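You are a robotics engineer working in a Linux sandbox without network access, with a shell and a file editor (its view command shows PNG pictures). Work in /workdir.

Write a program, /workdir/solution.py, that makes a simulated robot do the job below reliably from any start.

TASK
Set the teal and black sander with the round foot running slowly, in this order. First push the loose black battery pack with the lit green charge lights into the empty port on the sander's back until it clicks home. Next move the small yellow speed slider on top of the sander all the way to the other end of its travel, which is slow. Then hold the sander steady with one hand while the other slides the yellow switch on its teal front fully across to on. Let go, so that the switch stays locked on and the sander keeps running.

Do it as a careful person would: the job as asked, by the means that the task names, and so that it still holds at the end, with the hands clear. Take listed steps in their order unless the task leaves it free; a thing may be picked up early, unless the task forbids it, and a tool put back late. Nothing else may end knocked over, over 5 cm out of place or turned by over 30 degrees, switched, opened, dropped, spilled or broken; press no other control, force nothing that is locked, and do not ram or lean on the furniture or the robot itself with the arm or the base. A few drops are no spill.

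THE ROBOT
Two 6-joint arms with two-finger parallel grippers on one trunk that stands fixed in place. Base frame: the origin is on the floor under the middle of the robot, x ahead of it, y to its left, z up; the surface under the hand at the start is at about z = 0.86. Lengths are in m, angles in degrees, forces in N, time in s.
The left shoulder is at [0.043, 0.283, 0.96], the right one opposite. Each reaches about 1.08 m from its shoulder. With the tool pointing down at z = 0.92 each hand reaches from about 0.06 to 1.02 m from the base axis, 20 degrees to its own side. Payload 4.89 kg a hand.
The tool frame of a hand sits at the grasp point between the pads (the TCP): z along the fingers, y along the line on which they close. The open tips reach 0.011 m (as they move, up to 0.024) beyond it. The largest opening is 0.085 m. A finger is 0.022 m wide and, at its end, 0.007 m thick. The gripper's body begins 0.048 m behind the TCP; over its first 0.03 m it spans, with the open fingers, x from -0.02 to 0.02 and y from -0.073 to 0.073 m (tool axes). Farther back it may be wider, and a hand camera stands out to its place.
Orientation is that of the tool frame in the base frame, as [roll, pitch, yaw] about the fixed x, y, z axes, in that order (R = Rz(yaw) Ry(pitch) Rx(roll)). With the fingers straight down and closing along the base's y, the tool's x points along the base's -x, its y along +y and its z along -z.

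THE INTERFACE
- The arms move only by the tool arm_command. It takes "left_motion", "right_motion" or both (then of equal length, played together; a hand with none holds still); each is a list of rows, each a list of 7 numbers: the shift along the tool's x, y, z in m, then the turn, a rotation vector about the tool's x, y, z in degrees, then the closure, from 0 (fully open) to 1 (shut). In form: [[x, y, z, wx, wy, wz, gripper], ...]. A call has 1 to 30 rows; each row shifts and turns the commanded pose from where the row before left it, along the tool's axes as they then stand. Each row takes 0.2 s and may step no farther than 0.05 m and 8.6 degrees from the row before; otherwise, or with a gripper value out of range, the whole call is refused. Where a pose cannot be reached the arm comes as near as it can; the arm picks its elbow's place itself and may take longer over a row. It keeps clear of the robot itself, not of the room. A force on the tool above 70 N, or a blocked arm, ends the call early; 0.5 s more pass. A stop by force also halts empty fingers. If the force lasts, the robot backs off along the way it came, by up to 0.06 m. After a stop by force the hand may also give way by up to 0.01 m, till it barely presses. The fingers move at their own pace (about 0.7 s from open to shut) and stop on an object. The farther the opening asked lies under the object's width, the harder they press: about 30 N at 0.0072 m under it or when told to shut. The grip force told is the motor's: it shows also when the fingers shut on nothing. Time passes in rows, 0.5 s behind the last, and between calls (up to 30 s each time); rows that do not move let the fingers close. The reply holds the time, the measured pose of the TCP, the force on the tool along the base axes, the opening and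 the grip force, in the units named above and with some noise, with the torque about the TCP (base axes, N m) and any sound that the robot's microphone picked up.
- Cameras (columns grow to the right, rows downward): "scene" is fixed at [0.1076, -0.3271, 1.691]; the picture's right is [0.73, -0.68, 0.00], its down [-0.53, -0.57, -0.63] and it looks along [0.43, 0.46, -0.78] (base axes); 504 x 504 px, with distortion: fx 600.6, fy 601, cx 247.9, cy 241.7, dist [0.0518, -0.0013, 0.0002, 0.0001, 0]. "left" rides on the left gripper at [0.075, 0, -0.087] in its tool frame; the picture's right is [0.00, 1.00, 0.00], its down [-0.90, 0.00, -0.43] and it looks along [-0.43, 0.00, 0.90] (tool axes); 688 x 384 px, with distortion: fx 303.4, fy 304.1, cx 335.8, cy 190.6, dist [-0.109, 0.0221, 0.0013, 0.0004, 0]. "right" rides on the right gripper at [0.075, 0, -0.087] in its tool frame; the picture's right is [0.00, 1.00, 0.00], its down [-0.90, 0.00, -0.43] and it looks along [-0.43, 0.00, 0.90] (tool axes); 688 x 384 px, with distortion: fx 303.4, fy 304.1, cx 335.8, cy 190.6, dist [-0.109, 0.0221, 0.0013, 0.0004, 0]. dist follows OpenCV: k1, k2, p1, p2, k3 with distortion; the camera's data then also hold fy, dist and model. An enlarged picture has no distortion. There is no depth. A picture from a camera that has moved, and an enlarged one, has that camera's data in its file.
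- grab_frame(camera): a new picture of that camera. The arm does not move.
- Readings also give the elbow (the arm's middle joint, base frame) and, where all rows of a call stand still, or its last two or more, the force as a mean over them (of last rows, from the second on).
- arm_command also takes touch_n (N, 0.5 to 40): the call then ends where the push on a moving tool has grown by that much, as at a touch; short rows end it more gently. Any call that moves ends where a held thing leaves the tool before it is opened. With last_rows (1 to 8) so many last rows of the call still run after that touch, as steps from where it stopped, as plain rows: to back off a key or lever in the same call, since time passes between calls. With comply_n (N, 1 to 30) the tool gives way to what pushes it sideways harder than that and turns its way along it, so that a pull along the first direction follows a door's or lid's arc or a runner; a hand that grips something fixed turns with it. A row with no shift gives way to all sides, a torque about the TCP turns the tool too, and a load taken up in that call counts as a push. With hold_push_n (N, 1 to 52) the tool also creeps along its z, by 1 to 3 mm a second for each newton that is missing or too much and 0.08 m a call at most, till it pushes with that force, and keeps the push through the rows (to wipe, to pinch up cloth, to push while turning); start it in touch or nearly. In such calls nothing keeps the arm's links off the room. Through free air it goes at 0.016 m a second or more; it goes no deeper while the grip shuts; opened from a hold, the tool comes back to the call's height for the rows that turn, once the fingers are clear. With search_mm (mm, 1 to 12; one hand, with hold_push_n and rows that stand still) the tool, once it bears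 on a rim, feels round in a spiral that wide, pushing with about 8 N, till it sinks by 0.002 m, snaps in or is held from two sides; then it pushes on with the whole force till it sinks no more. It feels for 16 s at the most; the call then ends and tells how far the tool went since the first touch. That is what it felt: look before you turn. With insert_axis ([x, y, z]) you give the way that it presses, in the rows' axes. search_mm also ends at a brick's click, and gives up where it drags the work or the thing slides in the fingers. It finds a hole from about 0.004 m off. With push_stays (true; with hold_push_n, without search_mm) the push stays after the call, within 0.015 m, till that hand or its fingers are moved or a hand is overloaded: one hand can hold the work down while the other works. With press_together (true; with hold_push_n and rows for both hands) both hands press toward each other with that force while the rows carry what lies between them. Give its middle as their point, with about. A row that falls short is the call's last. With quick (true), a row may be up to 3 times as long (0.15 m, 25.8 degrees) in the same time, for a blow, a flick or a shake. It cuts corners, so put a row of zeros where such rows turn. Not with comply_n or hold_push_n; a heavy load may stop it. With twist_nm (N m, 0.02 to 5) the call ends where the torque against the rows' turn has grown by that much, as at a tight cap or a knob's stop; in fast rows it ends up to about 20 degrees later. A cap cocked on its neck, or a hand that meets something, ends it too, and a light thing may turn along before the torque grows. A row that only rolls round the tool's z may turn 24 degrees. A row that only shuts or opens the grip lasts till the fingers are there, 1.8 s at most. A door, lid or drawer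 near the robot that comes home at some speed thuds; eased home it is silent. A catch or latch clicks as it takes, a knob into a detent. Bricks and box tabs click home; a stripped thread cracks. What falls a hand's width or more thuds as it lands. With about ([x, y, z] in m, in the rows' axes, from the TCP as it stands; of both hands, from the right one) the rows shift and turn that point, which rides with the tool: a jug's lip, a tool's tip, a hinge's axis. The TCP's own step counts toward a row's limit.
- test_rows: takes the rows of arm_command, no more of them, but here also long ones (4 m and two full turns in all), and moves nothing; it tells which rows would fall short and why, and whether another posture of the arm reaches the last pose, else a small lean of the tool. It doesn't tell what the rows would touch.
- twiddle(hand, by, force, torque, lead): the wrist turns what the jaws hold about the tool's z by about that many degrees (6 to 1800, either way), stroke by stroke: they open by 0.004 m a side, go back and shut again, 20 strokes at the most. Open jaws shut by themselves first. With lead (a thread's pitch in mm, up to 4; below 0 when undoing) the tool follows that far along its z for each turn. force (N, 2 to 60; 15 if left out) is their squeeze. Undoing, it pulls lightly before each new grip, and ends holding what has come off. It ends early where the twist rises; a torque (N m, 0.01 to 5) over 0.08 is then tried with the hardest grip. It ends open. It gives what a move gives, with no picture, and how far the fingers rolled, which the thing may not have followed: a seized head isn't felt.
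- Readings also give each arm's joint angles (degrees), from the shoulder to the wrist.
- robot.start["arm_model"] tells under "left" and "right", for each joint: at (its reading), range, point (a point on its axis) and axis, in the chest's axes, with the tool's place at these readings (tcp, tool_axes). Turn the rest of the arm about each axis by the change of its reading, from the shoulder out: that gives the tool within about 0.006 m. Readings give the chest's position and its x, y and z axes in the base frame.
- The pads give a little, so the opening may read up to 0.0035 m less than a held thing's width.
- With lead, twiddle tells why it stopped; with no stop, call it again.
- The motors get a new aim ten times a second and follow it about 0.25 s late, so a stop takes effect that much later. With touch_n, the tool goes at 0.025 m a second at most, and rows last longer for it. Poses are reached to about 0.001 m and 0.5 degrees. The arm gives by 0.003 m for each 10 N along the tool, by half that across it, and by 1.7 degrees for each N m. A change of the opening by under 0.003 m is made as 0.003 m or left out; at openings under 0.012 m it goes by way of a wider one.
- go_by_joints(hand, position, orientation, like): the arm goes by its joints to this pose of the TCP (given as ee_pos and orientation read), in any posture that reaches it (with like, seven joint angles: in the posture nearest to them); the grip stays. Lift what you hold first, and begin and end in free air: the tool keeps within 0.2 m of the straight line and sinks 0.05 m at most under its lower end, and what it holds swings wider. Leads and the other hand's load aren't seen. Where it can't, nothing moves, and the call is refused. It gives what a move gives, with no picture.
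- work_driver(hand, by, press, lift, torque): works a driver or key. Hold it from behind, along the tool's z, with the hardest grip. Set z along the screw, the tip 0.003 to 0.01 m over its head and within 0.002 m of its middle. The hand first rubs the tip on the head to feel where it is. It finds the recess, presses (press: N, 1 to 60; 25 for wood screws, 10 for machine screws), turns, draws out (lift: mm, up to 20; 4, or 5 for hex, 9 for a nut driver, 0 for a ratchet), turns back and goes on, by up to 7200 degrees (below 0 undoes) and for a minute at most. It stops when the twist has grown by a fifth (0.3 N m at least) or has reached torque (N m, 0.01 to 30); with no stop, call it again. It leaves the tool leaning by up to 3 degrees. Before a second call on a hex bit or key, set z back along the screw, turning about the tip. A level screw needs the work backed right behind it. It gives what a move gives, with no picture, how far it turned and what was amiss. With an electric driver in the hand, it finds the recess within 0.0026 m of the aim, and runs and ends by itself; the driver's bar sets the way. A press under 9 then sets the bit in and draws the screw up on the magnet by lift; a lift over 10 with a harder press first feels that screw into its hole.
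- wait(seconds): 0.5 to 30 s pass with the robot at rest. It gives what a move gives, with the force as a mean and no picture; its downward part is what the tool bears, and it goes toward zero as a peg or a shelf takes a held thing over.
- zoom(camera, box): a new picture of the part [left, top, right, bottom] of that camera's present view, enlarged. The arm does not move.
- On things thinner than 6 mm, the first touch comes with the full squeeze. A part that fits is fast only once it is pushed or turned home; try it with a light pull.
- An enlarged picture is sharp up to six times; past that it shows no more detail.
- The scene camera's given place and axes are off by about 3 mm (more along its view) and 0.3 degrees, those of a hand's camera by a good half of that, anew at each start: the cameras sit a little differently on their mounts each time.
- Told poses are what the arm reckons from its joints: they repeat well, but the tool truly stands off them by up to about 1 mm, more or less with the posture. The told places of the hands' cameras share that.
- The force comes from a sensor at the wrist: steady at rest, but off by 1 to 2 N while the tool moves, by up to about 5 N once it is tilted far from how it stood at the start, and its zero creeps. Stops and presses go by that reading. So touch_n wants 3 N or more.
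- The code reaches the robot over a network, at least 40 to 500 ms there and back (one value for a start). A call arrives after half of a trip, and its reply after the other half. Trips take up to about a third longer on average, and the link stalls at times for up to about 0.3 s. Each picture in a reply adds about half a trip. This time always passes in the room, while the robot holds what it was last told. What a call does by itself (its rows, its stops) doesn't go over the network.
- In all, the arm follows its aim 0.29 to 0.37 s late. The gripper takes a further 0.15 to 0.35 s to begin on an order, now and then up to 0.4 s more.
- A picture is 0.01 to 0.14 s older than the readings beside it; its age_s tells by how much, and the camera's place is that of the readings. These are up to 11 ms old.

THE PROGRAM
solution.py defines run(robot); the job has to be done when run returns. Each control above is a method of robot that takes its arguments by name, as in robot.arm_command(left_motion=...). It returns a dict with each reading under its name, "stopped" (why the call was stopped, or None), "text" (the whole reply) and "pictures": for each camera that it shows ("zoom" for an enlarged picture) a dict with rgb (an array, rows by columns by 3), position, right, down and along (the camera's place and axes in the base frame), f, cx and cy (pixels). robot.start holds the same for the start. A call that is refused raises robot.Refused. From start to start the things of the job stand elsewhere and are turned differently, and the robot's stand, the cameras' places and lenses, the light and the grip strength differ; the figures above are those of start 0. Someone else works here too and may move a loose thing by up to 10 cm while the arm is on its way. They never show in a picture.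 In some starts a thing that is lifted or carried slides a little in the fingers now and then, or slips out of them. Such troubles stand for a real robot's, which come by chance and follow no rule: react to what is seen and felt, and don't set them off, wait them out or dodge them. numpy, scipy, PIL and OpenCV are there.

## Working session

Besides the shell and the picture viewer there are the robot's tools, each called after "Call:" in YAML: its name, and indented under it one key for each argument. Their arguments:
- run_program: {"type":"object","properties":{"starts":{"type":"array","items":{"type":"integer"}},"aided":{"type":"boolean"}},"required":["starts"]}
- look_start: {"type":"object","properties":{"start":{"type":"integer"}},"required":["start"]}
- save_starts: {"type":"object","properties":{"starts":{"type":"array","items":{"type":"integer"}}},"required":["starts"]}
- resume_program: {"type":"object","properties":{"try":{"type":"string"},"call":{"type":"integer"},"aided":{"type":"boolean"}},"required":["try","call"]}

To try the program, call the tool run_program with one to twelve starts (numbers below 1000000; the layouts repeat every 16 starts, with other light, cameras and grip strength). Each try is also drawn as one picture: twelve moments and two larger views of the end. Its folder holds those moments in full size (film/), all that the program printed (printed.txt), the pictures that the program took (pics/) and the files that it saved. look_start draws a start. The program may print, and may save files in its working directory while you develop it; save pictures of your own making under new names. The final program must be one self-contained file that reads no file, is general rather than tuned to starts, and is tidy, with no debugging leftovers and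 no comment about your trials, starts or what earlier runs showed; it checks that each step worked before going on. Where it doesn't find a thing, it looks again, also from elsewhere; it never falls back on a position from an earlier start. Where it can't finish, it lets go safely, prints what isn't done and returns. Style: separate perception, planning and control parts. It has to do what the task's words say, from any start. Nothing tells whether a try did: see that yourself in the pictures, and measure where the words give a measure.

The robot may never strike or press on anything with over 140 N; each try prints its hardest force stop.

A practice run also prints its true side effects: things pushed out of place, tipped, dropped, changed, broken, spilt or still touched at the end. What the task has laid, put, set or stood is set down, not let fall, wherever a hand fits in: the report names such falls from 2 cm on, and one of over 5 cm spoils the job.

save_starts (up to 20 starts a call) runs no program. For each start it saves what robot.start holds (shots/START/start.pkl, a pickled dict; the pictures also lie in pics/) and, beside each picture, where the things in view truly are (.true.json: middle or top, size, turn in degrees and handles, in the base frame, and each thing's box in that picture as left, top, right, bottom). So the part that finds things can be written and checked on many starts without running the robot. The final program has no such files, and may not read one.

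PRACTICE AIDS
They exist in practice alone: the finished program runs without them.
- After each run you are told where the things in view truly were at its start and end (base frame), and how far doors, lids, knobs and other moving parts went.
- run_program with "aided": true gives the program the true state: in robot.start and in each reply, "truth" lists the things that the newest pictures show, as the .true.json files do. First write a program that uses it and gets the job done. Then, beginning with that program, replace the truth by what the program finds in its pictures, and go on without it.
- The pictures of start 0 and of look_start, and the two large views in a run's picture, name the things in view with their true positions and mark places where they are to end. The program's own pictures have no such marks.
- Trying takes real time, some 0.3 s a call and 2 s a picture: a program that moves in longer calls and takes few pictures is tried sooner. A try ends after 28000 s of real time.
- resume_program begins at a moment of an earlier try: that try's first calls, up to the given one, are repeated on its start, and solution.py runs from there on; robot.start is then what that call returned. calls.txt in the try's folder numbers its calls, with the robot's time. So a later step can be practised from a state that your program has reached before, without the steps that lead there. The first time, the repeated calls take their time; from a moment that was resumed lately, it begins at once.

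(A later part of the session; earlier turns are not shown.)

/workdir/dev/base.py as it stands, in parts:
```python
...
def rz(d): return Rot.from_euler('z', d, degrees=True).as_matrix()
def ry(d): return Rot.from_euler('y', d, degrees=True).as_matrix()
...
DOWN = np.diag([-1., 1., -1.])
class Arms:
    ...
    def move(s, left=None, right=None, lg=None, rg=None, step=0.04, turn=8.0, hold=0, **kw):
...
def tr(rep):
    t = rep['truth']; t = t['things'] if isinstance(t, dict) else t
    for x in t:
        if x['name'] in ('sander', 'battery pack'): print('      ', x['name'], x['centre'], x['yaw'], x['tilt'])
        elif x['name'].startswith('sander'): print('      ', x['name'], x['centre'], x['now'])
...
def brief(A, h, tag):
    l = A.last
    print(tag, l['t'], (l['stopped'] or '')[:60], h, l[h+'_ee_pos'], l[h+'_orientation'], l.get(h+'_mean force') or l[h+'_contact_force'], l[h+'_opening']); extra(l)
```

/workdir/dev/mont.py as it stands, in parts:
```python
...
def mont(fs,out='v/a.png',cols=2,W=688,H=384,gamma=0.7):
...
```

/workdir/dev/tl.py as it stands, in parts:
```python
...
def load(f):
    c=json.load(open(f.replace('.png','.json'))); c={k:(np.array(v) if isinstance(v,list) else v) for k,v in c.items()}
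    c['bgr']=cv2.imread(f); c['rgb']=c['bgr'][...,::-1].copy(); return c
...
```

```bash
cd /workdir; cat > dev/e9.py <<'EOF'
def run(robot):
    A = Arms(robot); A.grip = dict(left=1.0, right=1.0)
    foot = np.array([0.62, 0, 0.0]); psi = 0
    S = lambda u, v, z: foot + rz(psi) @ np.array([u, v, z])
    RD = rz(psi) @ DOWN; RF = rz(psi) @ ry(-60) @ DOWN
    A.cmd['right'] = (S(0.085, 0, 0.955), RD); A.cmd['left'] = (S(-0.02, 0, 0.984), RF)
    for du, dv, dy in TESTS:
        R = rz(dy) @ RD
        A.move(right=(S(0.085+du, dv, 0.958), R), step=0.01, hold=1)
        A.move(right=(S(0.085+du, dv, 0.943), R), step=0.003, hold=2); brief(A, 'right', 'light %s' % [du, dv, dy]); print(A.last['right_torque'])
        A.move(right=(S(0.085+du, dv, 0.934), R), step=0.002, hold=2); brief(A, 'right', '  hard')
        if 'snap' in A.last['text']: break
        A.move(right=(S(0.085+du, dv, 0.958), R), step=0.005)
    tr(robot.grab_frame(camera='scene'))
EOF
(cat dev/base.py; echo "TESTS=[(0.012,0,0),(0,0.012,0),(0,0,15),(0,0.009,0),(0.009,0,0),(0,0.007,0),(-0.006,0,0),(0,0.005,0),(0.005,0,0),(0,0.003,0),(0.003,0,0)]"; cat dev/e9.py) > solution.py
```

```text
(no output)
```

Call:
resume_program:
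  try: "runs/011_start14"
  call: 7
  aided: true

```text
start 14: the program ran to its end; ended at 49 s after 12 calls; force stops 0; side effects: sander is still touched; pack sander is still touched; picture: runs/012_start14/film.png
truly, at the start (base frame, m): sander middle [0.653, 0.0, 0.929], turned -90.0 degrees; sander speed slider middle [0.642, -0.007, 1.002], slid to 0.014 (shut 0.0, open 0.014); sander switch middle [0.578, 0.007, 0.947], slid to 0.0 (shut 0.0, open 0.014); new sanding disc middle [0.6, -0.19, 0.861], turned 90.0 degrees; varnished door middle [0.675, 0.335, 0.869], turned 90.0 degrees; new sanding disc middle [0.75, -0.19, 0.861], turned 90.0 degrees; used sanding disc middle [0.62, 0.0, 0.861], turned 90.0 degrees; battery pack middle [0.4, 0.0, 0.882], turned 90.0 degrees; heat gun switch middle [0.9, 0.02, 1.044], slid to 0.0 (shut 0.0, open 0.024); heat gun middle [0.875, 0.008, 0.949], turned -65.0 degrees
truly, at the end (base frame, m): sander middle [0.653, 0.0, 0.929], turned -90.0 degrees; sander speed slider middle [0.642, -0.007, 1.002], slid to 0.014 (shut 0.0, open 0.014); sander switch middle [0.578, 0.007, 0.947], slid to -0.0 (shut 0.0, open 0.014); battery pack middle [0.705, 0.0, 0.934], turned -75.0 degrees; used sanding disc middle [0.62, 0.0, 0.861], turned 90.0 degrees; heat gun middle [0.875, 0.008, 0.949], turned -65.0 degrees; new sanding disc middle [0.75, -0.19, 0.861], turned 90.0 degrees; heat gun switch middle [0.9, 0.02, 1.044], slid to 0.0 (shut 0.0, open 0.024); new sanding disc middle [0.6, -0.19, 0.861], turned 90.0 degrees; tack cloth middle [0.96, -0.18, 0.863], its own corners [[1.02, -0.241, 0.861], [1.021, -0.236, 0.863], [1.018, -0.236, 0.864], [1.014, -0.24, 0.866]], 27% lying open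; varnished door middle [0.675, 0.335, 0.869], turned 90.0 degrees; ball of used tape middle [1.085, -0.178, 0.881], turned 90.0 degrees
truly, parts that move: sander speed slider slides from 0 (shut) to 14 (open) mm: 14 at the start, 14 to 14 on the way, 14 at the end; sander switch slides from 0 (shut) to 14 (open) mm: 0 at the start, 0 to 0 on the way, -0 at the end; heat gun switch slides from 0 (shut) to 24 (open) mm: 0 at the start, 0 to 0 on the way, 0 at the end
light [0.012, 0, 0] 29.4  right [0.7171, 0.0001, 0.9452] [-179.8, 0.1, -179.9] [0.72, -0.43, 0.54] 0.0619
[-0.04, 0.02, 0.01]
  hard 31.7  right [0.7173, 0.0002, 0.9451] [-179.8, 0.0, -179.9] [-1.16, -1.75, 18.77] 0.0619
light [0, 0.012, 0] 37.7  right [0.7051, 0.0124, 0.9452] [-179.8, 0.1, -179.9] [1.09, -0.39, 0.44] 0.0619
[0.0, -0.04, 0.04]
  hard 40.1  right [0.705, 0.0124, 0.9451] [-179.8, 0.1, -179.9] [-0.89, -1.74, 18.94] 0.0619
light [0, 0, 15] 46.1  right [0.705, -0.0001, 0.9463] [180.0, 0.1, -165.1] [0.49, 0.04, 2.39] 0.0619
[-0.02, 0.02, 0.01]
  hard 48.5  right [0.7052, 0.0001, 0.9452] [-179.9, 0.3, -165.1] [-0.33, -0.14, 17.92] 0.0619
   >> heard: snap
       sander [0.653, 0.0, 0.929] -90.0 0
       sander speed slider [0.642, -0.007, 1.002] 0.014
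       sander switch [0.578, 0.007, 0.947] 0.0
       battery pack [0.705, 0.0, 0.934] -75.0 0
```

```bash
cd /workdir; R=$(ls -d runs/* | tail -1); cat $R/printed.txt | cut -c1-160
```

```text
light [0.012, 0, 0] 29.4  right [0.7171, 0.0001, 0.9452] [-179.8, 0.1, -179.9] [0.72, -0.43, 0.54] 0.0619
[-0.04, 0.02, 0.01]
  hard 31.7  right [0.7173, 0.0002, 0.9451] [-179.8, 0.0, -179.9] [-1.16, -1.75, 18.77] 0.0619
light [0, 0.012, 0] 37.7  right [0.7051, 0.0124, 0.9452] [-179.8, 0.1, -179.9] [1.09, -0.39, 0.44] 0.0619
[0.0, -0.04, 0.04]
  hard 40.1  right [0.705, 0.0124, 0.9451] [-179.8, 0.1, -179.9] [-0.89, -1.74, 18.94] 0.0619
light [0, 0, 15] 46.1  right [0.705, -0.0001, 0.9463] [180.0, 0.1, -165.1] [0.49, 0.04, 2.39] 0.0619
[-0.02, 0.02, 0.01]
  hard 48.5  right [0.7052, 0.0001, 0.9452] [-179.9, 0.3, -165.1] [-0.33, -0.14, 17.92] 0.0619
   >> heard: snap
       sander [0.653, 0.0, 0.929] -90.0 0
       sander speed slider [0.642, -0.007, 1.002] 0.014
       sander switch [0.578, 0.007, 0.947] 0.0
       battery pack [0.705, 0.0, 0.934] -75.0 0
```

```bash
cd /workdir; (cat dev/base.py; echo "TESTS=[(0,0.009,0),(0.009,0,0),(0,0.007,0),(-0.007,0,0),(0,0.0055,0),(0.0055,0,0),(0,0.004,0),(0.004,0,0),(0,0.003,0),(0.003,0,0),(0.002,0,0)]"; cat dev/e9.py) > solution.py
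```

```text
(no output)
```

Call:
resume_program:
  try: "runs/011_start14"
  call: 7
  aided: true

```text
start 14: the program ran to its end; ended at 114 s after 44 calls; force stops 0; side effects: sander is still touched; pack sander is still touched; picture: runs/013_start14/film.png
truly, at the start (base frame, m): sander middle [0.653, 0.0, 0.929], turned -90.0 degrees; sander speed slider middle [0.642, -0.007, 1.002], slid to 0.014 (shut 0.0, open 0.014); sander switch middle [0.578, 0.007, 0.947], slid to 0.0 (shut 0.0, open 0.014); new sanding disc middle [0.6, -0.19, 0.861], turned 90.0 degrees; varnished door middle [0.675, 0.335, 0.869], turned 90.0 degrees; new sanding disc middle [0.75, -0.19, 0.861], turned 90.0 degrees; used sanding disc middle [0.62, 0.0, 0.861], turned 90.0 degrees; battery pack middle [0.4, 0.0, 0.882], turned 90.0 degrees; heat gun switch middle [0.9, 0.02, 1.044], slid to 0.0 (shut 0.0, open 0.024); heat gun middle [0.875, 0.008, 0.949], turned -65.0 degrees
truly, at the end (base frame, m): sander middle [0.654, 0.0, 0.929], turned -90.0 degrees; sander speed slider middle [0.643, -0.007, 1.002], slid to 0.014 (shut 0.0, open 0.014); sander switch middle [0.578, 0.007, 0.947], slid to 0.0 (shut 0.0, open 0.014); battery pack middle [0.706, 0.0, 0.934], turned -90.0 degrees; used sanding disc middle [0.62, 0.0, 0.861], turned 90.0 degrees; heat gun middle [0.875, 0.008, 0.949], turned -65.0 degrees; new sanding disc middle [0.75, -0.19, 0.861], turned 90.0 degrees; heat gun switch middle [0.9, 0.02, 1.044], slid to 0.0 (shut 0.0, open 0.024); new sanding disc middle [0.6, -0.19, 0.861], turned 90.0 degrees; tack cloth middle [0.96, -0.18, 0.863], its own corners [[1.02, -0.241, 0.861], [1.021, -0.236, 0.863], [1.018,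 -0.236, 0.864], [1.014, -0.24, 0.866]], 27% lying open; varnished door middle [0.675, 0.335, 0.869], turned 90.0 degrees; ball of used tape middle [1.085, -0.178, 0.881], turned 90.0 degrees
truly, parts that move: sander speed slider slides from 0 (shut) to 14 (open) mm: 14 at the start, 14 to 14 on the way, 14 at the end; sander switch slides from 0 (shut) to 14 (open) mm: 0 at the start, 0 to 0 on the way, 0 at the end; heat gun switch slides from 0 (shut) to 24 (open) mm: 0 at the start, 0 to 0 on the way, 0 at the end
9.9] [0.86, -0.26, 1.76] 0.0619
[-0.04, -0.01, 0.07]
  hard 31.5  right [0.7051, 0.0092, 0.9451] [-179.8, 0.1, -179.9] [-1.35, -1.6, 19.47] 0.0619
light [0.009, 0, 0] 37.5  right [0.7139, 0.0004, 0.9451] [-179.8, 0.2, -179.9] [0.57, -0.51, 1.75] 0.0619
[-0.12, 0.11, -0.07]
  hard 39.9  right [0.7141, 0.0004, 0.9449] [-179.8, 0.1, -179.9] [-0.93, -1.64, 19.55] 0.0619
light [0, 0.007, 0] 45.9  right [0.7048, 0.0072, 0.9452] [-179.8, 0.2, -179.9] [0.03, -0.21, 0.79] 0.0619
[-0.13, -0.01, 0.0]
  hard 48.2  right [0.7049, 0.0073, 0.9451] [-179.8, 0.2, -179.9] [-2.12, -1.62, 19.06] 0.0619
light [-0.007, 0, 0] 54.1  right [0.6976, 0.0001, 0.9452] [-179.8, 0.3, -180.0] [-0.03, -1.3, 1.12] 0.0619
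[0.06, -0.08, -0.03]
  hard 56.4  right [0.6978, 0.0001, 0.9451] [-179.8, 0.2, -179.9] [-1.76, -2.32, 19.82] 0.0619
light [0, 0.0055, 0] 62.2  right [0.7048, 0.0053, 0.9451] [-179.8, 0.3, -179.9] [1.58, -0.96, 1.53] 0.0619
[0.06, 0.02, 0.01]
  hard 64.6  right [0.705, 0.0054, 0.945] [-179.8, 0.2, -179.9] [-1.37, -2.69, 20.44] 0.0619
light [0.0055, 0, 0] 70.4  right [0.7106, 0.0003, 0.9453] [-179.8, 0.3, -179.9] [0.49, 0.47, 1.42] 0.0619
[-0.16, -0.09, 0.0]
  hard 72.8  right [0.7106, 0.0002, 0.9451] [-179.8, 0.2, -179.9] [-2.05, -1.3, 19.88] 0.0619
light [0, 0.004, 0] 78.6  right [0.7049, 0.0044, 0.9453] [-179.8, 0.3, -179.9] [0.07, -0.92, 1.37] 0.0619
[0.03, -0.13, 0.0]
  hard 80.9  right [0.7051, 0.0045, 0.9451] [-179.8, 0.2, -179.9] [-2.14, -2.19, 20.0] 0.0619
light [0.004, 0, 0] 86.8  right [0.709, -0.0002, 0.9451] [-179.8, 0.3, -179.9] [0.44, 0.1, 1.36] 0.0619
[-0.12, -0.08, 0.01]
  hard 89.1  right [0.7092, -0.0002, 0.9449] [-179.8, 0.3, -179.9] [-1.95, -1.31, 19.75] 0.0619
light [0, 0.003, 0] 94.9  right [0.7052, 0.0027, 0.9466] [-179.9, 0.2, -179.9] [0.2, -1.55, 2.09] 0.0619
[0.15, -0.01, 0.0]
  hard 97.3  right [0.7055, 0.003, 0.9448] [179.9, 0.3, -179.9] [-2.01, -2.1, 17.48] 0.0619
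light [0.003, 0, 0] 103.1  right [0.7083, -0.0002, 0.9462] [180.0, 0.1, -179.9] [0.22, -0.68, 3.22] 0.0619
[0.03, 0.03, 0.02]
  hard 105.5  right [0.7085, -0.0, 0.9445] [179.9, 0.1, -179.9] [1.02, -0.2, 18.3] 0.0619
light [0.002, 0, 0] 111.3  right [0.7062, 0.0002, 0.9459] [-180.0, -0.1, -179.9] [-4.14, -1.05, 1.83] 0.0619
[0.0, 0.28, 0.01]
  hard 113.6  right [0.7057, 0.0001, 0.9449] [179.9, 0.1, -179.9] [-3.93, -2.24, 16.8] 0.0619
   >> heard: snap
       sander [0.653, 0.0, 0.929] -90.0 0
       sander switch [0.578, 0.007, 0.947] 0.0
       battery pack [0.706, 0.0, 0.934] -90.0 0
```

```bash
cd /workdir; cat > dev/kin.py <<'EOF'
import pickle, numpy as np
from scipy.spatial.transform import Rotation as Rot
from scipy.optimize import least_squares
d=pickle.load(open('/workdir/shots/0/start.pkl','rb')); M=d['arm_model']; CH=np.array([0,0,0.96])
def fk(h,q):
    m=M[h]; pts=np.array(m['point']+[m['tcp']],float); ax=np.array(m['axis'],float); R=np.array(m['tool_axes']).T
    for i in range(7):
        if not ax[i].any(): continue
        Q=Rot.from_rotvec(ax[i]/np.linalg.norm(ax[i])*np.radians(q[i]-m['at'][i])).as_matrix()
        pts[i+1:]=(pts[i+1:]-pts[i])@Q.T+pts[i]; ax[i+1:]=ax[i+1:]@Q.T; R=Q@R
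    return pts+CH,ax,R
def ik(h,p,R,q0=None):
    q=np.array(M[h]['at'] if q0 is None else q0,float)
    P0,_,R0=fk(h,q); rv=Rot.from_matrix(R@R0.T).as_rotvec()
    for s in np.linspace(0.25,1,4):
        pt=P0[-1]+(p-P0[-1])*s; Rt=Rot.from_rotvec(rv*s).as_matrix()@R0
        def f(q):
            P,_,Q=fk(h,q); return np.r_[P[-1]-pt,0.2*Rot.from_matrix(Q@Rt.T).as_rotvec()]
        r=least_squares(f,q,x_scale=50); q=r.x
    return q,np.linalg.norm(r.fun)
def caps(h,q):
    P,ax,R=fk(h,q)
    side=(P[5]-P[4])/np.linalg.norm(P[5]-P[4]); w=(P[6]-P[5])/np.linalg.norm(P[6]-P[5])
    corner=P[6]+R[:,2]*((P[5]-P[6])@R[:,2]); w=(corner-P[5])/np.linalg.norm(corner-P[5])
    return [(P[3],P[4],0.045),(P[4]-side*0.03,P[5],0.045),(P[5]-w*0.035,corner,0.045),(corner-R[:,2]*0.035,P[7]-R[:,2]*0.13,0.042)]
def segd(a,b,c,e):
    s=np.linspace(0,1,15)[:,None]; A=a+(b-a)*s; B=c+(e-c)*s
    return np.linalg.norm(A[:,None]-B[None],axis=-1).min()
rz=lambda a:Rot.from_euler('z',a,degrees=True).as_matrix(); ry=lambda a:Rot.from_euler('y',a,degrees=True).as_matrix(); DOWN=np.diag([-1.,1,-1])
if __name__=='__main__':
    np.set_printoptions(precision=0,suppress=True,linewidth=200)
    for foot in ([0.55,-0.06],[0.55,0.09],[0.68,0.09],[0.68,-0.06]):
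        for psi in (-35,0,35):
            S=lambda u,v,z:np.r_[foot,0]+rz(psi)@[u,v,z]
            out=f'{foot} {psi:4d}'
            for nm,(pl,tl),(pr,tr) in (('seat',(S(-0.02,0,0.984),60),(S(0.085,0,0.957),0)),('stage',(S(-0.15,0,1.05),60),(S(0.03,-0.14,0.91),0)),('up',(S(-0.02,0,0.984),60),(S(0.085,0,1.04),0)),('sw',(S(-0.063,0,0.957),60),(S(0.012,0,0.99),0))):
                ql,el=ik('left',pl,rz(psi)@ry(-tl)@DOWN); qr,er=ik('right',pr,rz(psi)@ry(-tr)@DOWN)
                cl,cr=caps('left',ql),caps('right',qr)
                low=min(min(a[2],b[2])-r for a,b,r in cl); gap=min(segd(a,b,c,e)-r-s for a,b,r in cl for c,e,s in cr)
                out+=f' | {nm} e{el*1e3:.0f},{er*1e3:.0f} low {low:.3f} gap {gap:.3f} j4 {ql[4]:.0f} elb {qr[3]:.0f}'
            print(out)
EOF
python3 dev/kin.py
```

```text
[0.55, -0.06]  -35 | seat e0,0 low 0.943 gap 0.137 j4 207 elb 90 | stage e0,0 low 1.009 gap 0.224 j4 200 elb 119 | up e0,0 low 0.943 gap 0.165 j4 207 elb 82 | sw e0,0 low 0.916 gap 0.128 j4 215 elb 92
[0.55, -0.06]    0 | seat e0,0 low 0.957 gap 0.095 j4 189 elb 83 | stage e0,0 low 1.036 gap 0.143 j4 174 elb 107 | up e0,0 low 0.957 gap 0.165 j4 189 elb 75 | sw e0,0 low 0.933 gap 0.128 j4 193 elb 91
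[0.55, -0.06]   35 | seat e0,0 low 1.007 gap 0.045 j4 127 elb 80 | stage e0,0 low 1.073 gap 0.073 j4 94 elb 92 | up e0,0 low 1.007 gap 0.115 j4 127 elb 71 | sw e0,0 low 0.980 gap 0.076 j4 122 elb 91
[0.55, 0.09]  -35 | seat e0,0 low 0.946 gap 0.137 j4 211 elb 73 | stage e0,0 low 1.017 gap 0.239 j4 186 elb 105 | up e0,0 low 0.946 gap 0.165 j4 211 elb 64 | sw e0,0 low 0.920 gap 0.128 j4 220 elb 73
[0.55, 0.09]    0 | seat e0,0 low 0.949 gap 0.108 j4 205 elb 62 | stage e0,0 low 1.022 gap 0.172 j4 188 elb 94 | up e0,0 low 0.949 gap 0.165 j4 205 elb 53 | sw e0,0 low 0.924 gap 0.128 j4 210 elb 72
[0.55, 0.09]   35 | seat e0,0 low 1.007 gap 0.084 j4 156 elb 56 | stage e0,0 low 1.073 gap 0.113 j4 117 elb 77 | up e0,0 low 1.007 gap 0.113 j4 156 elb 46 | sw e0,0 low 0.980 gap 0.109 j4 151 elb 71
[0.68, 0.09]  -35 | seat e0,0 low 0.947 gap 0.137 j4 203 elb 44 | stage e0,0 low 1.017 gap 0.237 j4 193 elb 86 | up e0,0 low 0.947 gap 0.165 j4 203 elb 31 | sw e0,0 low 0.921 gap 0.128 j4 210 elb 48
[0.68, 0.09]    0 | seat e0,0 low 0.946 gap 0.102 j4 200 elb 26 | stage e0,0 low 1.015 gap 0.163 j4 193 elb 71 | up e0,5 low 0.946 gap 0.161 j4 200 elb -0 | sw e0,0 low 0.920 gap 0.128 j4 206 elb 46
[0.68, 0.09]   35 | seat e0,0 low 0.990 gap 0.015 j4 162 elb 11 | stage e0,0 low 1.073 gap 0.071 j4 135 elb 47 | up e0,15 low 0.990 gap 0.028 j4 162 elb -0 | sw e0,0 low 0.973 gap 0.089 j4 161 elb 45
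[0.68, -0.06]  -35 | seat e0,0 low 0.944 gap 0.136 j4 199 elb 65 | stage e0,0 low 1.010 gap 0.220 j4 197 elb 99 | up e0,0 low 0.944 gap 0.165 j4 199 elb 56 | sw e0,0 low 0.917 gap 0.128 j4 206 elb 70
[0.68, -0.06]    0 | seat e0,0 low 0.951 gap 0.092 j4 187 elb 56 | stage e0,0 low 1.023 gap 0.140 j4 180 elb 85 | up e0,0 low 0.951 gap 0.162 j4 187 elb 46 | sw e0,0 low 0.926 gap 0.128 j4 192 elb 69
[0.68, -0.06]   35 | seat e0,0 low 1.007 gap 0.032 j4 136 elb 53 | stage e0,0 low 1.073 gap 0.017 j4 108 elb 66 | up e0,0 low 1.007 gap 0.067 j4 136 elb 42 | sw e0,0 low 0.980 gap 0.095 j4 133 elb 69
```

```bash
cd /workdir; ls; ls dev runs shots shots/0 shots/0/pics; cat dev/base.py; cat dev/e8.py
```

```text
dev
pics
runs
shots
solution.py
start0
v
dev:
base.py
e1.py
e2.py
e3.py
e4.py
e5.py
e6.py
e7.py
e8.py
e9.py
kin.py
mont.py
tl.py

runs:
002_start15
003_start15
004_start15
005_start15
006_start15
007_start7
008_start15
009_start15
010_start15
011_start14
012_start14
013_start14

shots:
0
1
10
11
12
13
14
15
2
3
4
5
6
7
8
9

shots/0:
pics
start.pkl

shots/0/pics:
000_left.json
000_left.png
000_left.true.json
000_right.json
000_right.png
000_right.true.json
000_scene.json
000_scene.png
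000_scene.true.json
import numpy as np, cv2, pickle, math
from scipy.spatial.transform import Rotation as Rot

def rot_of(rpy): return Rot.from_euler('xyz', rpy, degrees=True).as_matrix()
def rz(d): return Rot.from_euler('z', d, degrees=True).as_matrix()
def ry(d): return Rot.from_euler('y', d, degrees=True).as_matrix()
def rx(d): return Rot.from_euler('x', d, degrees=True).as_matrix()
DOWN = np.diag([-1., 1., -1.])

class Arms:
    def __init__(s, robot):
        s.r = robot; s.last = robot.start
        s.cmd = {h: s.pose(h) for h in ('left', 'right')}
        s.grip = {h: float(np.clip(1 - s.last[h+'_opening']/0.085, 0, 1)) for h in ('left', 'right')}
    def pose(s, h):
        return np.array(s.last[h+'_ee_pos']), rot_of(s.last[h+'_orientation'])
    def rows(s, h, way, grip=None, step=0.04, turn=8.0, n=None):
        p, R = s.cmd[h]; g = s.grip[h] if grip is None else grip
        out = []
        for (q, Q) in way:
            q = np.array(q, float)
            rv = Rot.from_matrix(R.T @ Q).as_rotvec()
            k = n or max(1, math.ceil(np.linalg.norm(q-p)/step), math.ceil(np.degrees(np.linalg.norm(rv))/turn))
            dR = Rot.from_rotvec(rv/k).as_matrix()
            for i in range(k):
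                out.append([*(R.T @ (q-p)/k), *np.degrees(rv/k), g]); R = R @ dR
            p, R = q, Q
        return [[float(x) for x in r] for r in out]
    def move(s, left=None, right=None, lg=None, rg=None, step=0.04, turn=8.0, hold=0, **kw):
        rows = {}
        for h, way, g in (('left', left, lg), ('right', right, rg)):
            if way is None and g is None: continue
            if way is None: way = [s.cmd[h]]
            if isinstance(way, tuple): way = [way]
            rows[h] = s.rows(h, way, g, step, turn)
            if g is not None: s.grip[h] = g
            s.cmd[h] = (np.array(way[-1][0], float), way[-1][1])
        n = max(len(r) for r in rows.values()) + hold
        for h in rows: rows[h] += [[0,0,0,0,0,0,s.grip[h]]]*(n-len(rows[h]))
        for i in range(0, n, 30):
            s.last = s.r.arm_command(**{h+'_motion': r[i:i+30] for h, r in rows.items()}, **kw)
            if s.last['stopped']:
                for h in rows: s.cmd[h] = s.pose(h)
                break
        return s.last
    def show(s, tag=''):
        l = s.last
        print(tag, 't', l['t'], 'stopped', l['stopped'])
        for h in ('left', 'right'):
            print('   ', h, l[h+'_ee_pos'], l[h+'_orientation'], 'err', np.round(np.array(l[h+'_ee_pos'])-s.cmd[h][0], 4), 'F', l[h+'_contact_force'], 'T', l[h+'_torque'], 'open', l[h+'_opening'], l[h+'_grasp_force'], l[h+'_joint angles'])

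def look_pose(target, R, dist):
    along = R @ np.array([-0.43, 0, 0.903])
    return np.array(target) - along*dist - R @ np.array([0.075, 0, -0.087]), R
def truth(rep, name):
    for t in rep['truth']['things'] if isinstance(rep['truth'], dict) else rep['truth']:
        if t['name'] == name: return t
def tr(rep):
    t = rep['truth']; t = t['things'] if isinstance(t, dict) else t
    for x in t:
        if x['name'] in ('sander', 'battery pack'): print('      ', x['name'], x['centre'], x['yaw'], x['tilt'])
        elif x['name'].startswith('sander'): print('      ', x['name'], x['centre'], x['now'])
def extra(rep):
    for l in rep['text'].split('\n'):
        if not l.startswith(('t:', 'left', 'right', 'chest')): print('   >>', l)
def brief(A, h, tag):
    l = A.last
    print(tag, l['t'], (l['stopped'] or '')[:60], h, l[h+'_ee_pos'], l[h+'_orientation'], l.get(h+'_mean force') or l[h+'_contact_force'], l[h+'_opening']); extra(l)
def run(robot):
    A = Arms(robot)
    foot = np.array([0.62, 0, 0.0]); psi = 0
    S = lambda u, v, z: foot + rz(psi) @ np.array([u, v, z])
    RD = rz(psi) @ DOWN; RF = rz(psi) @ ry(-60) @ DOWN
    def go(**k):
        A.move(**k)
        assert not A.last['stopped'], A.last['stopped']
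    bat = np.array([0.4, 0, 0]); RB = rz(180) @ DOWN
    go(left=([0.45, 0.3, 1.15], DOWN), right=[(bat+[0.0, -0.1, 1.1], rz(90) @ DOWN), (bat+[0.0, 0, 1.0], RB), (bat+[0.0, 0, 0.893], RB)], hold=1, rg=0.0)
    go(rg=1.0, hold=2)
    go(right=[(bat+[0.0, 0, 0.91], RB), (S(-0.15, -0.16, 0.91), rz(90) @ RD), (S(0.0, -0.16, 0.91), RD), (S(0.085, -0.16, 0.955), RD)], hold=2, step=0.025); brief(A, 'right', 'staged')
    ax = RF[:, 2]; g = S(-0.02, 0, 0.984)
    go(left=[(g-0.08*ax+[0, 0.05, 0.03], RF), (g-0.06*ax, RF), (g, RF)], hold=2)
    go(lg=1.0, hold=3)
    go(right=(S(0.085, 0, 0.955), RD), step=0.025, hold=2); brief(A, 'right', 'over')
    for z in np.arange(0.950, 0.925, -0.002):
        A.move(right=(S(0.085, 0, z), RD), step=0.002, hold=2); brief(A, 'right', 'down %.3f' % z)
        if A.last['stopped'] or A.last['right_contact_force'][2] > 26 or 'snap' in A.last['text']: break
    tr(robot.grab_frame(camera='scene'))
    A.move(right=(S(0.085, 0, 0.951), RD), step=0.002, hold=2); brief(A, 'right', 'pull')
    go(right=(S(0.085, 0, 0.945), RD), step=0.003, hold=2); brief(A, 'right', 'ease')
    go(rg=0.05, hold=2); brief(A, 'right', 'open')
    go(right=(S(0.085, 0, 1.05), RD))
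    go(right=(S(0.022, -0.007, 1.05), RD), rg=1-0.032/0.085, hold=2); brief(A, 'right', 'above')
    go(right=(S(0.022, -0.007, 1.0225), RD), step=0.005, touch_n=5, hold=2); brief(A, 'right', 'down')
    A.move(right=(S(0.022, 0.024, 1.0225), RD), step=0.002, touch_n=6); brief(A, 'right', 'slide')
    go(right=[(S(0.022, 0.007, 1.0225), RD), (S(0.022, 0.007, 1.06), RD)], step=0.01)
    go(lg=0.0, rg=0.0, hold=2)
    go(left=(g-0.07*ax, RF))
    go(right=[(S(0.012, 0, 1.06), RD), (S(0.012, 0, 0.990), RD)], step=0.02, hold=2); brief(A, 'right', 'cap')
    go(rg=1.0, hold=2); brief(A, 'right', 'cap')
    RS = rz(psi) @ ry(-70) @ DOWN; ax = RS[:, 2]
    tip = lambda v, back=0: S(-0.0425, v, 0.945) - (0.0225+back)*ax
    go(left=(tip(0.007, 0.04), RS), lg=1-0.032/0.085, hold=2); brief(A, 'left', 'pre')
    go(left=(tip(0.007), RS), step=0.005, touch_n=5, hold=2); brief(A, 'left', 'in')
    A.move(left=(tip(-0.024), RS), step=0.002, touch_n=6); brief(A, 'left', 'slide')
    go(left=[(tip(-0.007), RS), (tip(-0.007, 0.06), RS)], step=0.01); brief(A, 'left', 'out')
    F = []
    for k in range(14):
        r = robot.wait(seconds=0.5); F.append(r['right_contact_force']+r['right_torque']); extra(r)
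    print(np.round(np.mean(F, 0), 2), np.round(np.std(F, 0), 3))
    go(rg=0.0, hold=2); brief(A, 'right', 'open')
    go(right=(S(0.012, 0, 1.1), RD)); brief(A, 'right', 'up')
    A.last = robot.wait(seconds=5); extra(A.last)
```

```bash
cd /workdir; cat dev/tl.py dev/mont.py dev/kin.py; ls runs/*/pics | head -150
```

```text
import cv2,glob,numpy as np,json
def load(f):
    c=json.load(open(f.replace('.png','.json'))); c={k:(np.array(v) if isinstance(v,list) else v) for k,v in c.items()}
    c['bgr']=cv2.imread(f); c['rgb']=c['bgr'][...,::-1].copy(); return c
def ray(c,u,v):
    x,y=(u-c['cx'])/c['f'],(v-c['cy'])/c.get('fy',c['f'])
    if 'dist' in c:
        K=np.array([[c['f'],0,c['cx']],[0,c['fy'],c['cy']],[0,0,1]])
        x,y=cv2.undistortPoints(np.array([[[u,v]]],float),K,np.array(c['dist'],float))[0,0]
    d=c['right']*x+c['down']*y+c['along']; return d/np.linalg.norm(d)
def proj(c,P):
    d=np.asarray(P,float)-c['position']; z=d@c['along']; x=d@c['right']/z; y=d@c['down']/z
    if 'dist' in c:
        k1,k2,p1,p2,k3=c['dist']; r=x*x+y*y; s=1+k1*r+k2*r*r
        x,y=x*s+2*p1*x*y+p2*(r+2*x*x),y*s+p1*(r+2*y*y)+2*p2*x*y
    return np.stack([x*c['f']+c['cx'],y*c.get('fy',c['f'])+c['cy']],-1)
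def tri(obs):
    A=np.zeros((3,3));b=np.zeros(3)
    for c,u,v in obs:
        d=ray(c,u,v);M=np.eye(3)-np.outer(d,d);A+=M;b+=M@c['position']
    P=np.linalg.solve(A,b)
    return P,[float(np.round(np.linalg.norm(proj(c,P)-[u,v]),1)) for c,u,v in obs]
def plane(c,u,v,ax,val):
    d=ray(c,u,v); return c['position']+d*(val-c['position'][ax])/d[ax]
import cv2,glob,numpy as np,sys
def mont(fs,out='v/a.png',cols=2,W=688,H=384,gamma=0.7):
    ims=[]
    for f in fs:
        i=cv2.imread(f) if isinstance(f,str) else f
        if i.shape[1]>i.shape[0]*1.3: i=i[::-1,::-1]
        s=min(W/i.shape[1],H/i.shape[0]); i=cv2.resize(i,None,fx=s,fy=s,interpolation=cv2.INTER_AREA)[:H,:W]
        i=(255*(i/255.)**gamma).astype('uint8')
        i=cv2.copyMakeBorder(i,0,H-i.shape[0],0,W-i.shape[1],0)
        if isinstance(f,str): cv2.putText(i,f.split('/')[1][:14]+' '+f.split('/')[-1][:-4],(4,14),0,0.45,(255,0,255),1)
        ims.append(i)
    while len(ims)%cols: ims.append(np.zeros_like(ims[0]))
    cv2.imwrite(out,np.vstack([np.hstack(ims[i:i+cols]) for i in range(0,len(ims),cols)]))
if __name__=='__main__': mont(sys.argv[1:])
import pickle, numpy as np
from scipy.spatial.transform import Rotation as Rot
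from scipy.optimize import least_squares
d=pickle.load(open('/workdir/shots/0/start.pkl','rb')); M=d['arm_model']; CH=np.array([0,0,0.96])
def fk(h,q):
    m=M[h]; pts=np.array(m['point']+[m['tcp']],float); ax=np.array(m['axis'],float); R=np.array(m['tool_axes']).T
    for i in range(7):
        if not ax[i].any(): continue
        Q=Rot.from_rotvec(ax[i]/np.linalg.norm(ax[i])*np.radians(q[i]-m['at'][i])).as_matrix()
        pts[i+1:]=(pts[i+1:]-pts[i])@Q.T+pts[i]; ax[i+1:]=ax[i+1:]@Q.T; R=Q@R
    return pts+CH,ax,R
def ik(h,p,R,q0=None):
    q=np.array(M[h]['at'] if q0 is None else q0,float)
    P0,_,R0=fk(h,q); rv=Rot.from_matrix(R@R0.T).as_rotvec()
    for s in np.linspace(0.25,1,4):
        pt=P0[-1]+(p-P0[-1])*s; Rt=Rot.from_rotvec(rv*s).as_matrix()@R0
        def f(q):
            P,_,Q=fk(h,q); return np.r_[P[-1]-pt,0.2*Rot.from_matrix(Q@Rt.T).as_rotvec()]
        r=least_squares(f,q,x_scale=50); q=r.x
    return q,np.linalg.norm(r.fun)
def caps(h,q):
    P,ax,R=fk(h,q)
    side=(P[5]-P[4])/np.linalg.norm(P[5]-P[4]); w=(P[6]-P[5])/np.linalg.norm(P[6]-P[5])
    corner=P[6]+R[:,2]*((P[5]-P[6])@R[:,2]); w=(corner-P[5])/np.linalg.norm(corner-P[5])
    return [(P[3],P[4],0.045),(P[4]-side*0.03,P[5],0.045),(P[5]-w*0.035,corner,0.045),(corner-R[:,2]*0.035,P[7]-R[:,2]*0.13,0.042)]
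def segd(a,b,c,e):
    s=np.linspace(0,1,15)[:,None]; A=a+(b-a)*s; B=c+(e-c)*s
    return np.linalg.norm(A[:,None]-B[None],axis=-1).min()
rz=lambda a:Rot.from_euler('z',a,degrees=True).as_matrix(); ry=lambda a:Rot.from_euler('y',a,degrees=True).as_matrix(); DOWN=np.diag([-1.,1,-1])
if __name__=='__main__':
    np.set_printoptions(precision=0,suppress=True,linewidth=200)
    for foot in ([0.55,-0.06],[0.55,0.09],[0.68,0.09],[0.68,-0.06]):
        for psi in (-35,0,35):
            S=lambda u,v,z:np.r_[foot,0]+rz(psi)@[u,v,z]
            out=f'{foot} {psi:4d}'
            for nm,(pl,tl),(pr,tr) in (('seat',(S(-0.02,0,0.984),60),(S(0.085,0,0.957),0)),('stage',(S(-0.15,0,1.05),60),(S(0.03,-0.14,0.91),0)),('up',(S(-0.02,0,0.984),60),(S(0.085,0,1.04),0)),('sw',(S(-0.063,0,0.957),60),(S(0.012,0,0.99),0))):
                ql,el=ik('left',pl,rz(psi)@ry(-tl)@DOWN); qr,er=ik('right',pr,rz(psi)@ry(-tr)@DOWN)
                cl,cr=caps('left',ql),caps('right',qr)
                low=min(min(a[2],b[2])-r for a,b,r in cl); gap=min(segd(a,b,c,e)-r-s for a,b,r in cl for c,e,s in cr)
                out+=f' | {nm} e{el*1e3:.0f},{er*1e3:.0f} low {low:.3f} gap {gap:.3f} j4 {ql[4]:.0f} elb {qr[3]:.0f}'
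            print(out)
runs/002_start15/pics:
000_left.json
000_left.png
000_right.json
000_right.png
000_scene.json
000_scene.png
002_zoom.json
002_zoom.png
005_zoom.json
005_zoom.png
007_zoom.json
007_zoom.png
011_zoom.json
011_zoom.png
014_zoom.json
014_zoom.png
018_zoom.json
018_zoom.png
020_zoom.json
020_zoom.png
023_zoom.json
023_zoom.png

runs/003_start15/pics:
000_left.json
000_left.png
000_right.json
000_right.png
000_scene.json
000_scene.png
004_zoom.json
004_zoom.png
006_zoom.json
006_zoom.png
009_zoom.json
009_zoom.png
011_zoom.json
011_zoom.png
016_zoom.json
016_zoom.png
020_zoom.json
020_zoom.png
023_zoom.json
023_zoom.png
025_zoom.json
025_zoom.png
028_zoom.json
028_zoom.png
031_zoom.json
031_zoom.png

runs/004_start15/pics:
000_left.json
000_left.png
000_right.json
000_right.png
000_scene.json
000_scene.png
004_right.json
004_right.png
008_left.json
008_left.png
011_right.json
011_right.png
014_zoom.json
014_zoom.png
016_zoom.json
016_zoom.png
017_right.json
017_right.png

runs/005_start15/pics:
000_left.json
000_left.png
000_right.json
000_right.png
000_scene.json
000_scene.png
001_scene.json
001_scene.png
005_right.json
005_right.png
008_right.json
008_right.png
010_left.json
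010_left.png
014_right.json
014_right.png
017_zoom.json
017_zoom.png
028_zoom.json
028_zoom.png
029_right.json
029_right.png

runs/006_start15/pics:
040_zoom.json
040_zoom.png
043_zoom.json
043_zoom.png
045_zoom.json
045_zoom.png

runs/007_start7/pics:
000_left.json
000_left.png
000_right.json
000_right.png
000_scene.json
000_scene.png
001_zoom.json
001_zoom.png
003_left.json
003_left.png
004_zoom.json
004_zoom.png
007_left.json
007_left.png

runs/008_start15/pics:
036_zoom.json
036_zoom.png
039_zoom.json
039_zoom.png

runs/009_start15/pics:
038_right.json
038_right.png
040_right.json
040_right.png
041_zoom.json
041_zoom.png
053_right.json
053_right.png
055_right.json
055_right.png
063_left.json
063_left.png
066_left.json
066_left.png
067_zoom.json
067_zoom.png
081_left.json
081_left.png
083_left.json
083_left.png
089_left.json
089_left.png
091_left.json
```

```bash
cd /workdir; python3 - <<'E'
import cv2,numpy as np
ims=[cv2.imread(f'shots/{i}/pics/000_scene.png') for i in (0,1,2,3,4,5)]
cv2.imwrite('v/a.png',np.vstack([np.hstack(ims[:3]),np.hstack(ims[3:])]))
E
python3 - <<'E'
import sys; sys.path.insert(0,'/workdir/dev')
import os; os.chdir('/workdir')
from mont import mont
mont(['runs/005_start15/pics/005_right.png','runs/005_start15/pics/008_right.png','runs/005_start15/pics/010_left.png','runs/005_start15/pics/014_right.png','runs/005_start15/pics/017_zoom.png','runs/005_start15/pics/029_right.png'],out='v/b.png')
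E
```

```text
(no output)
```

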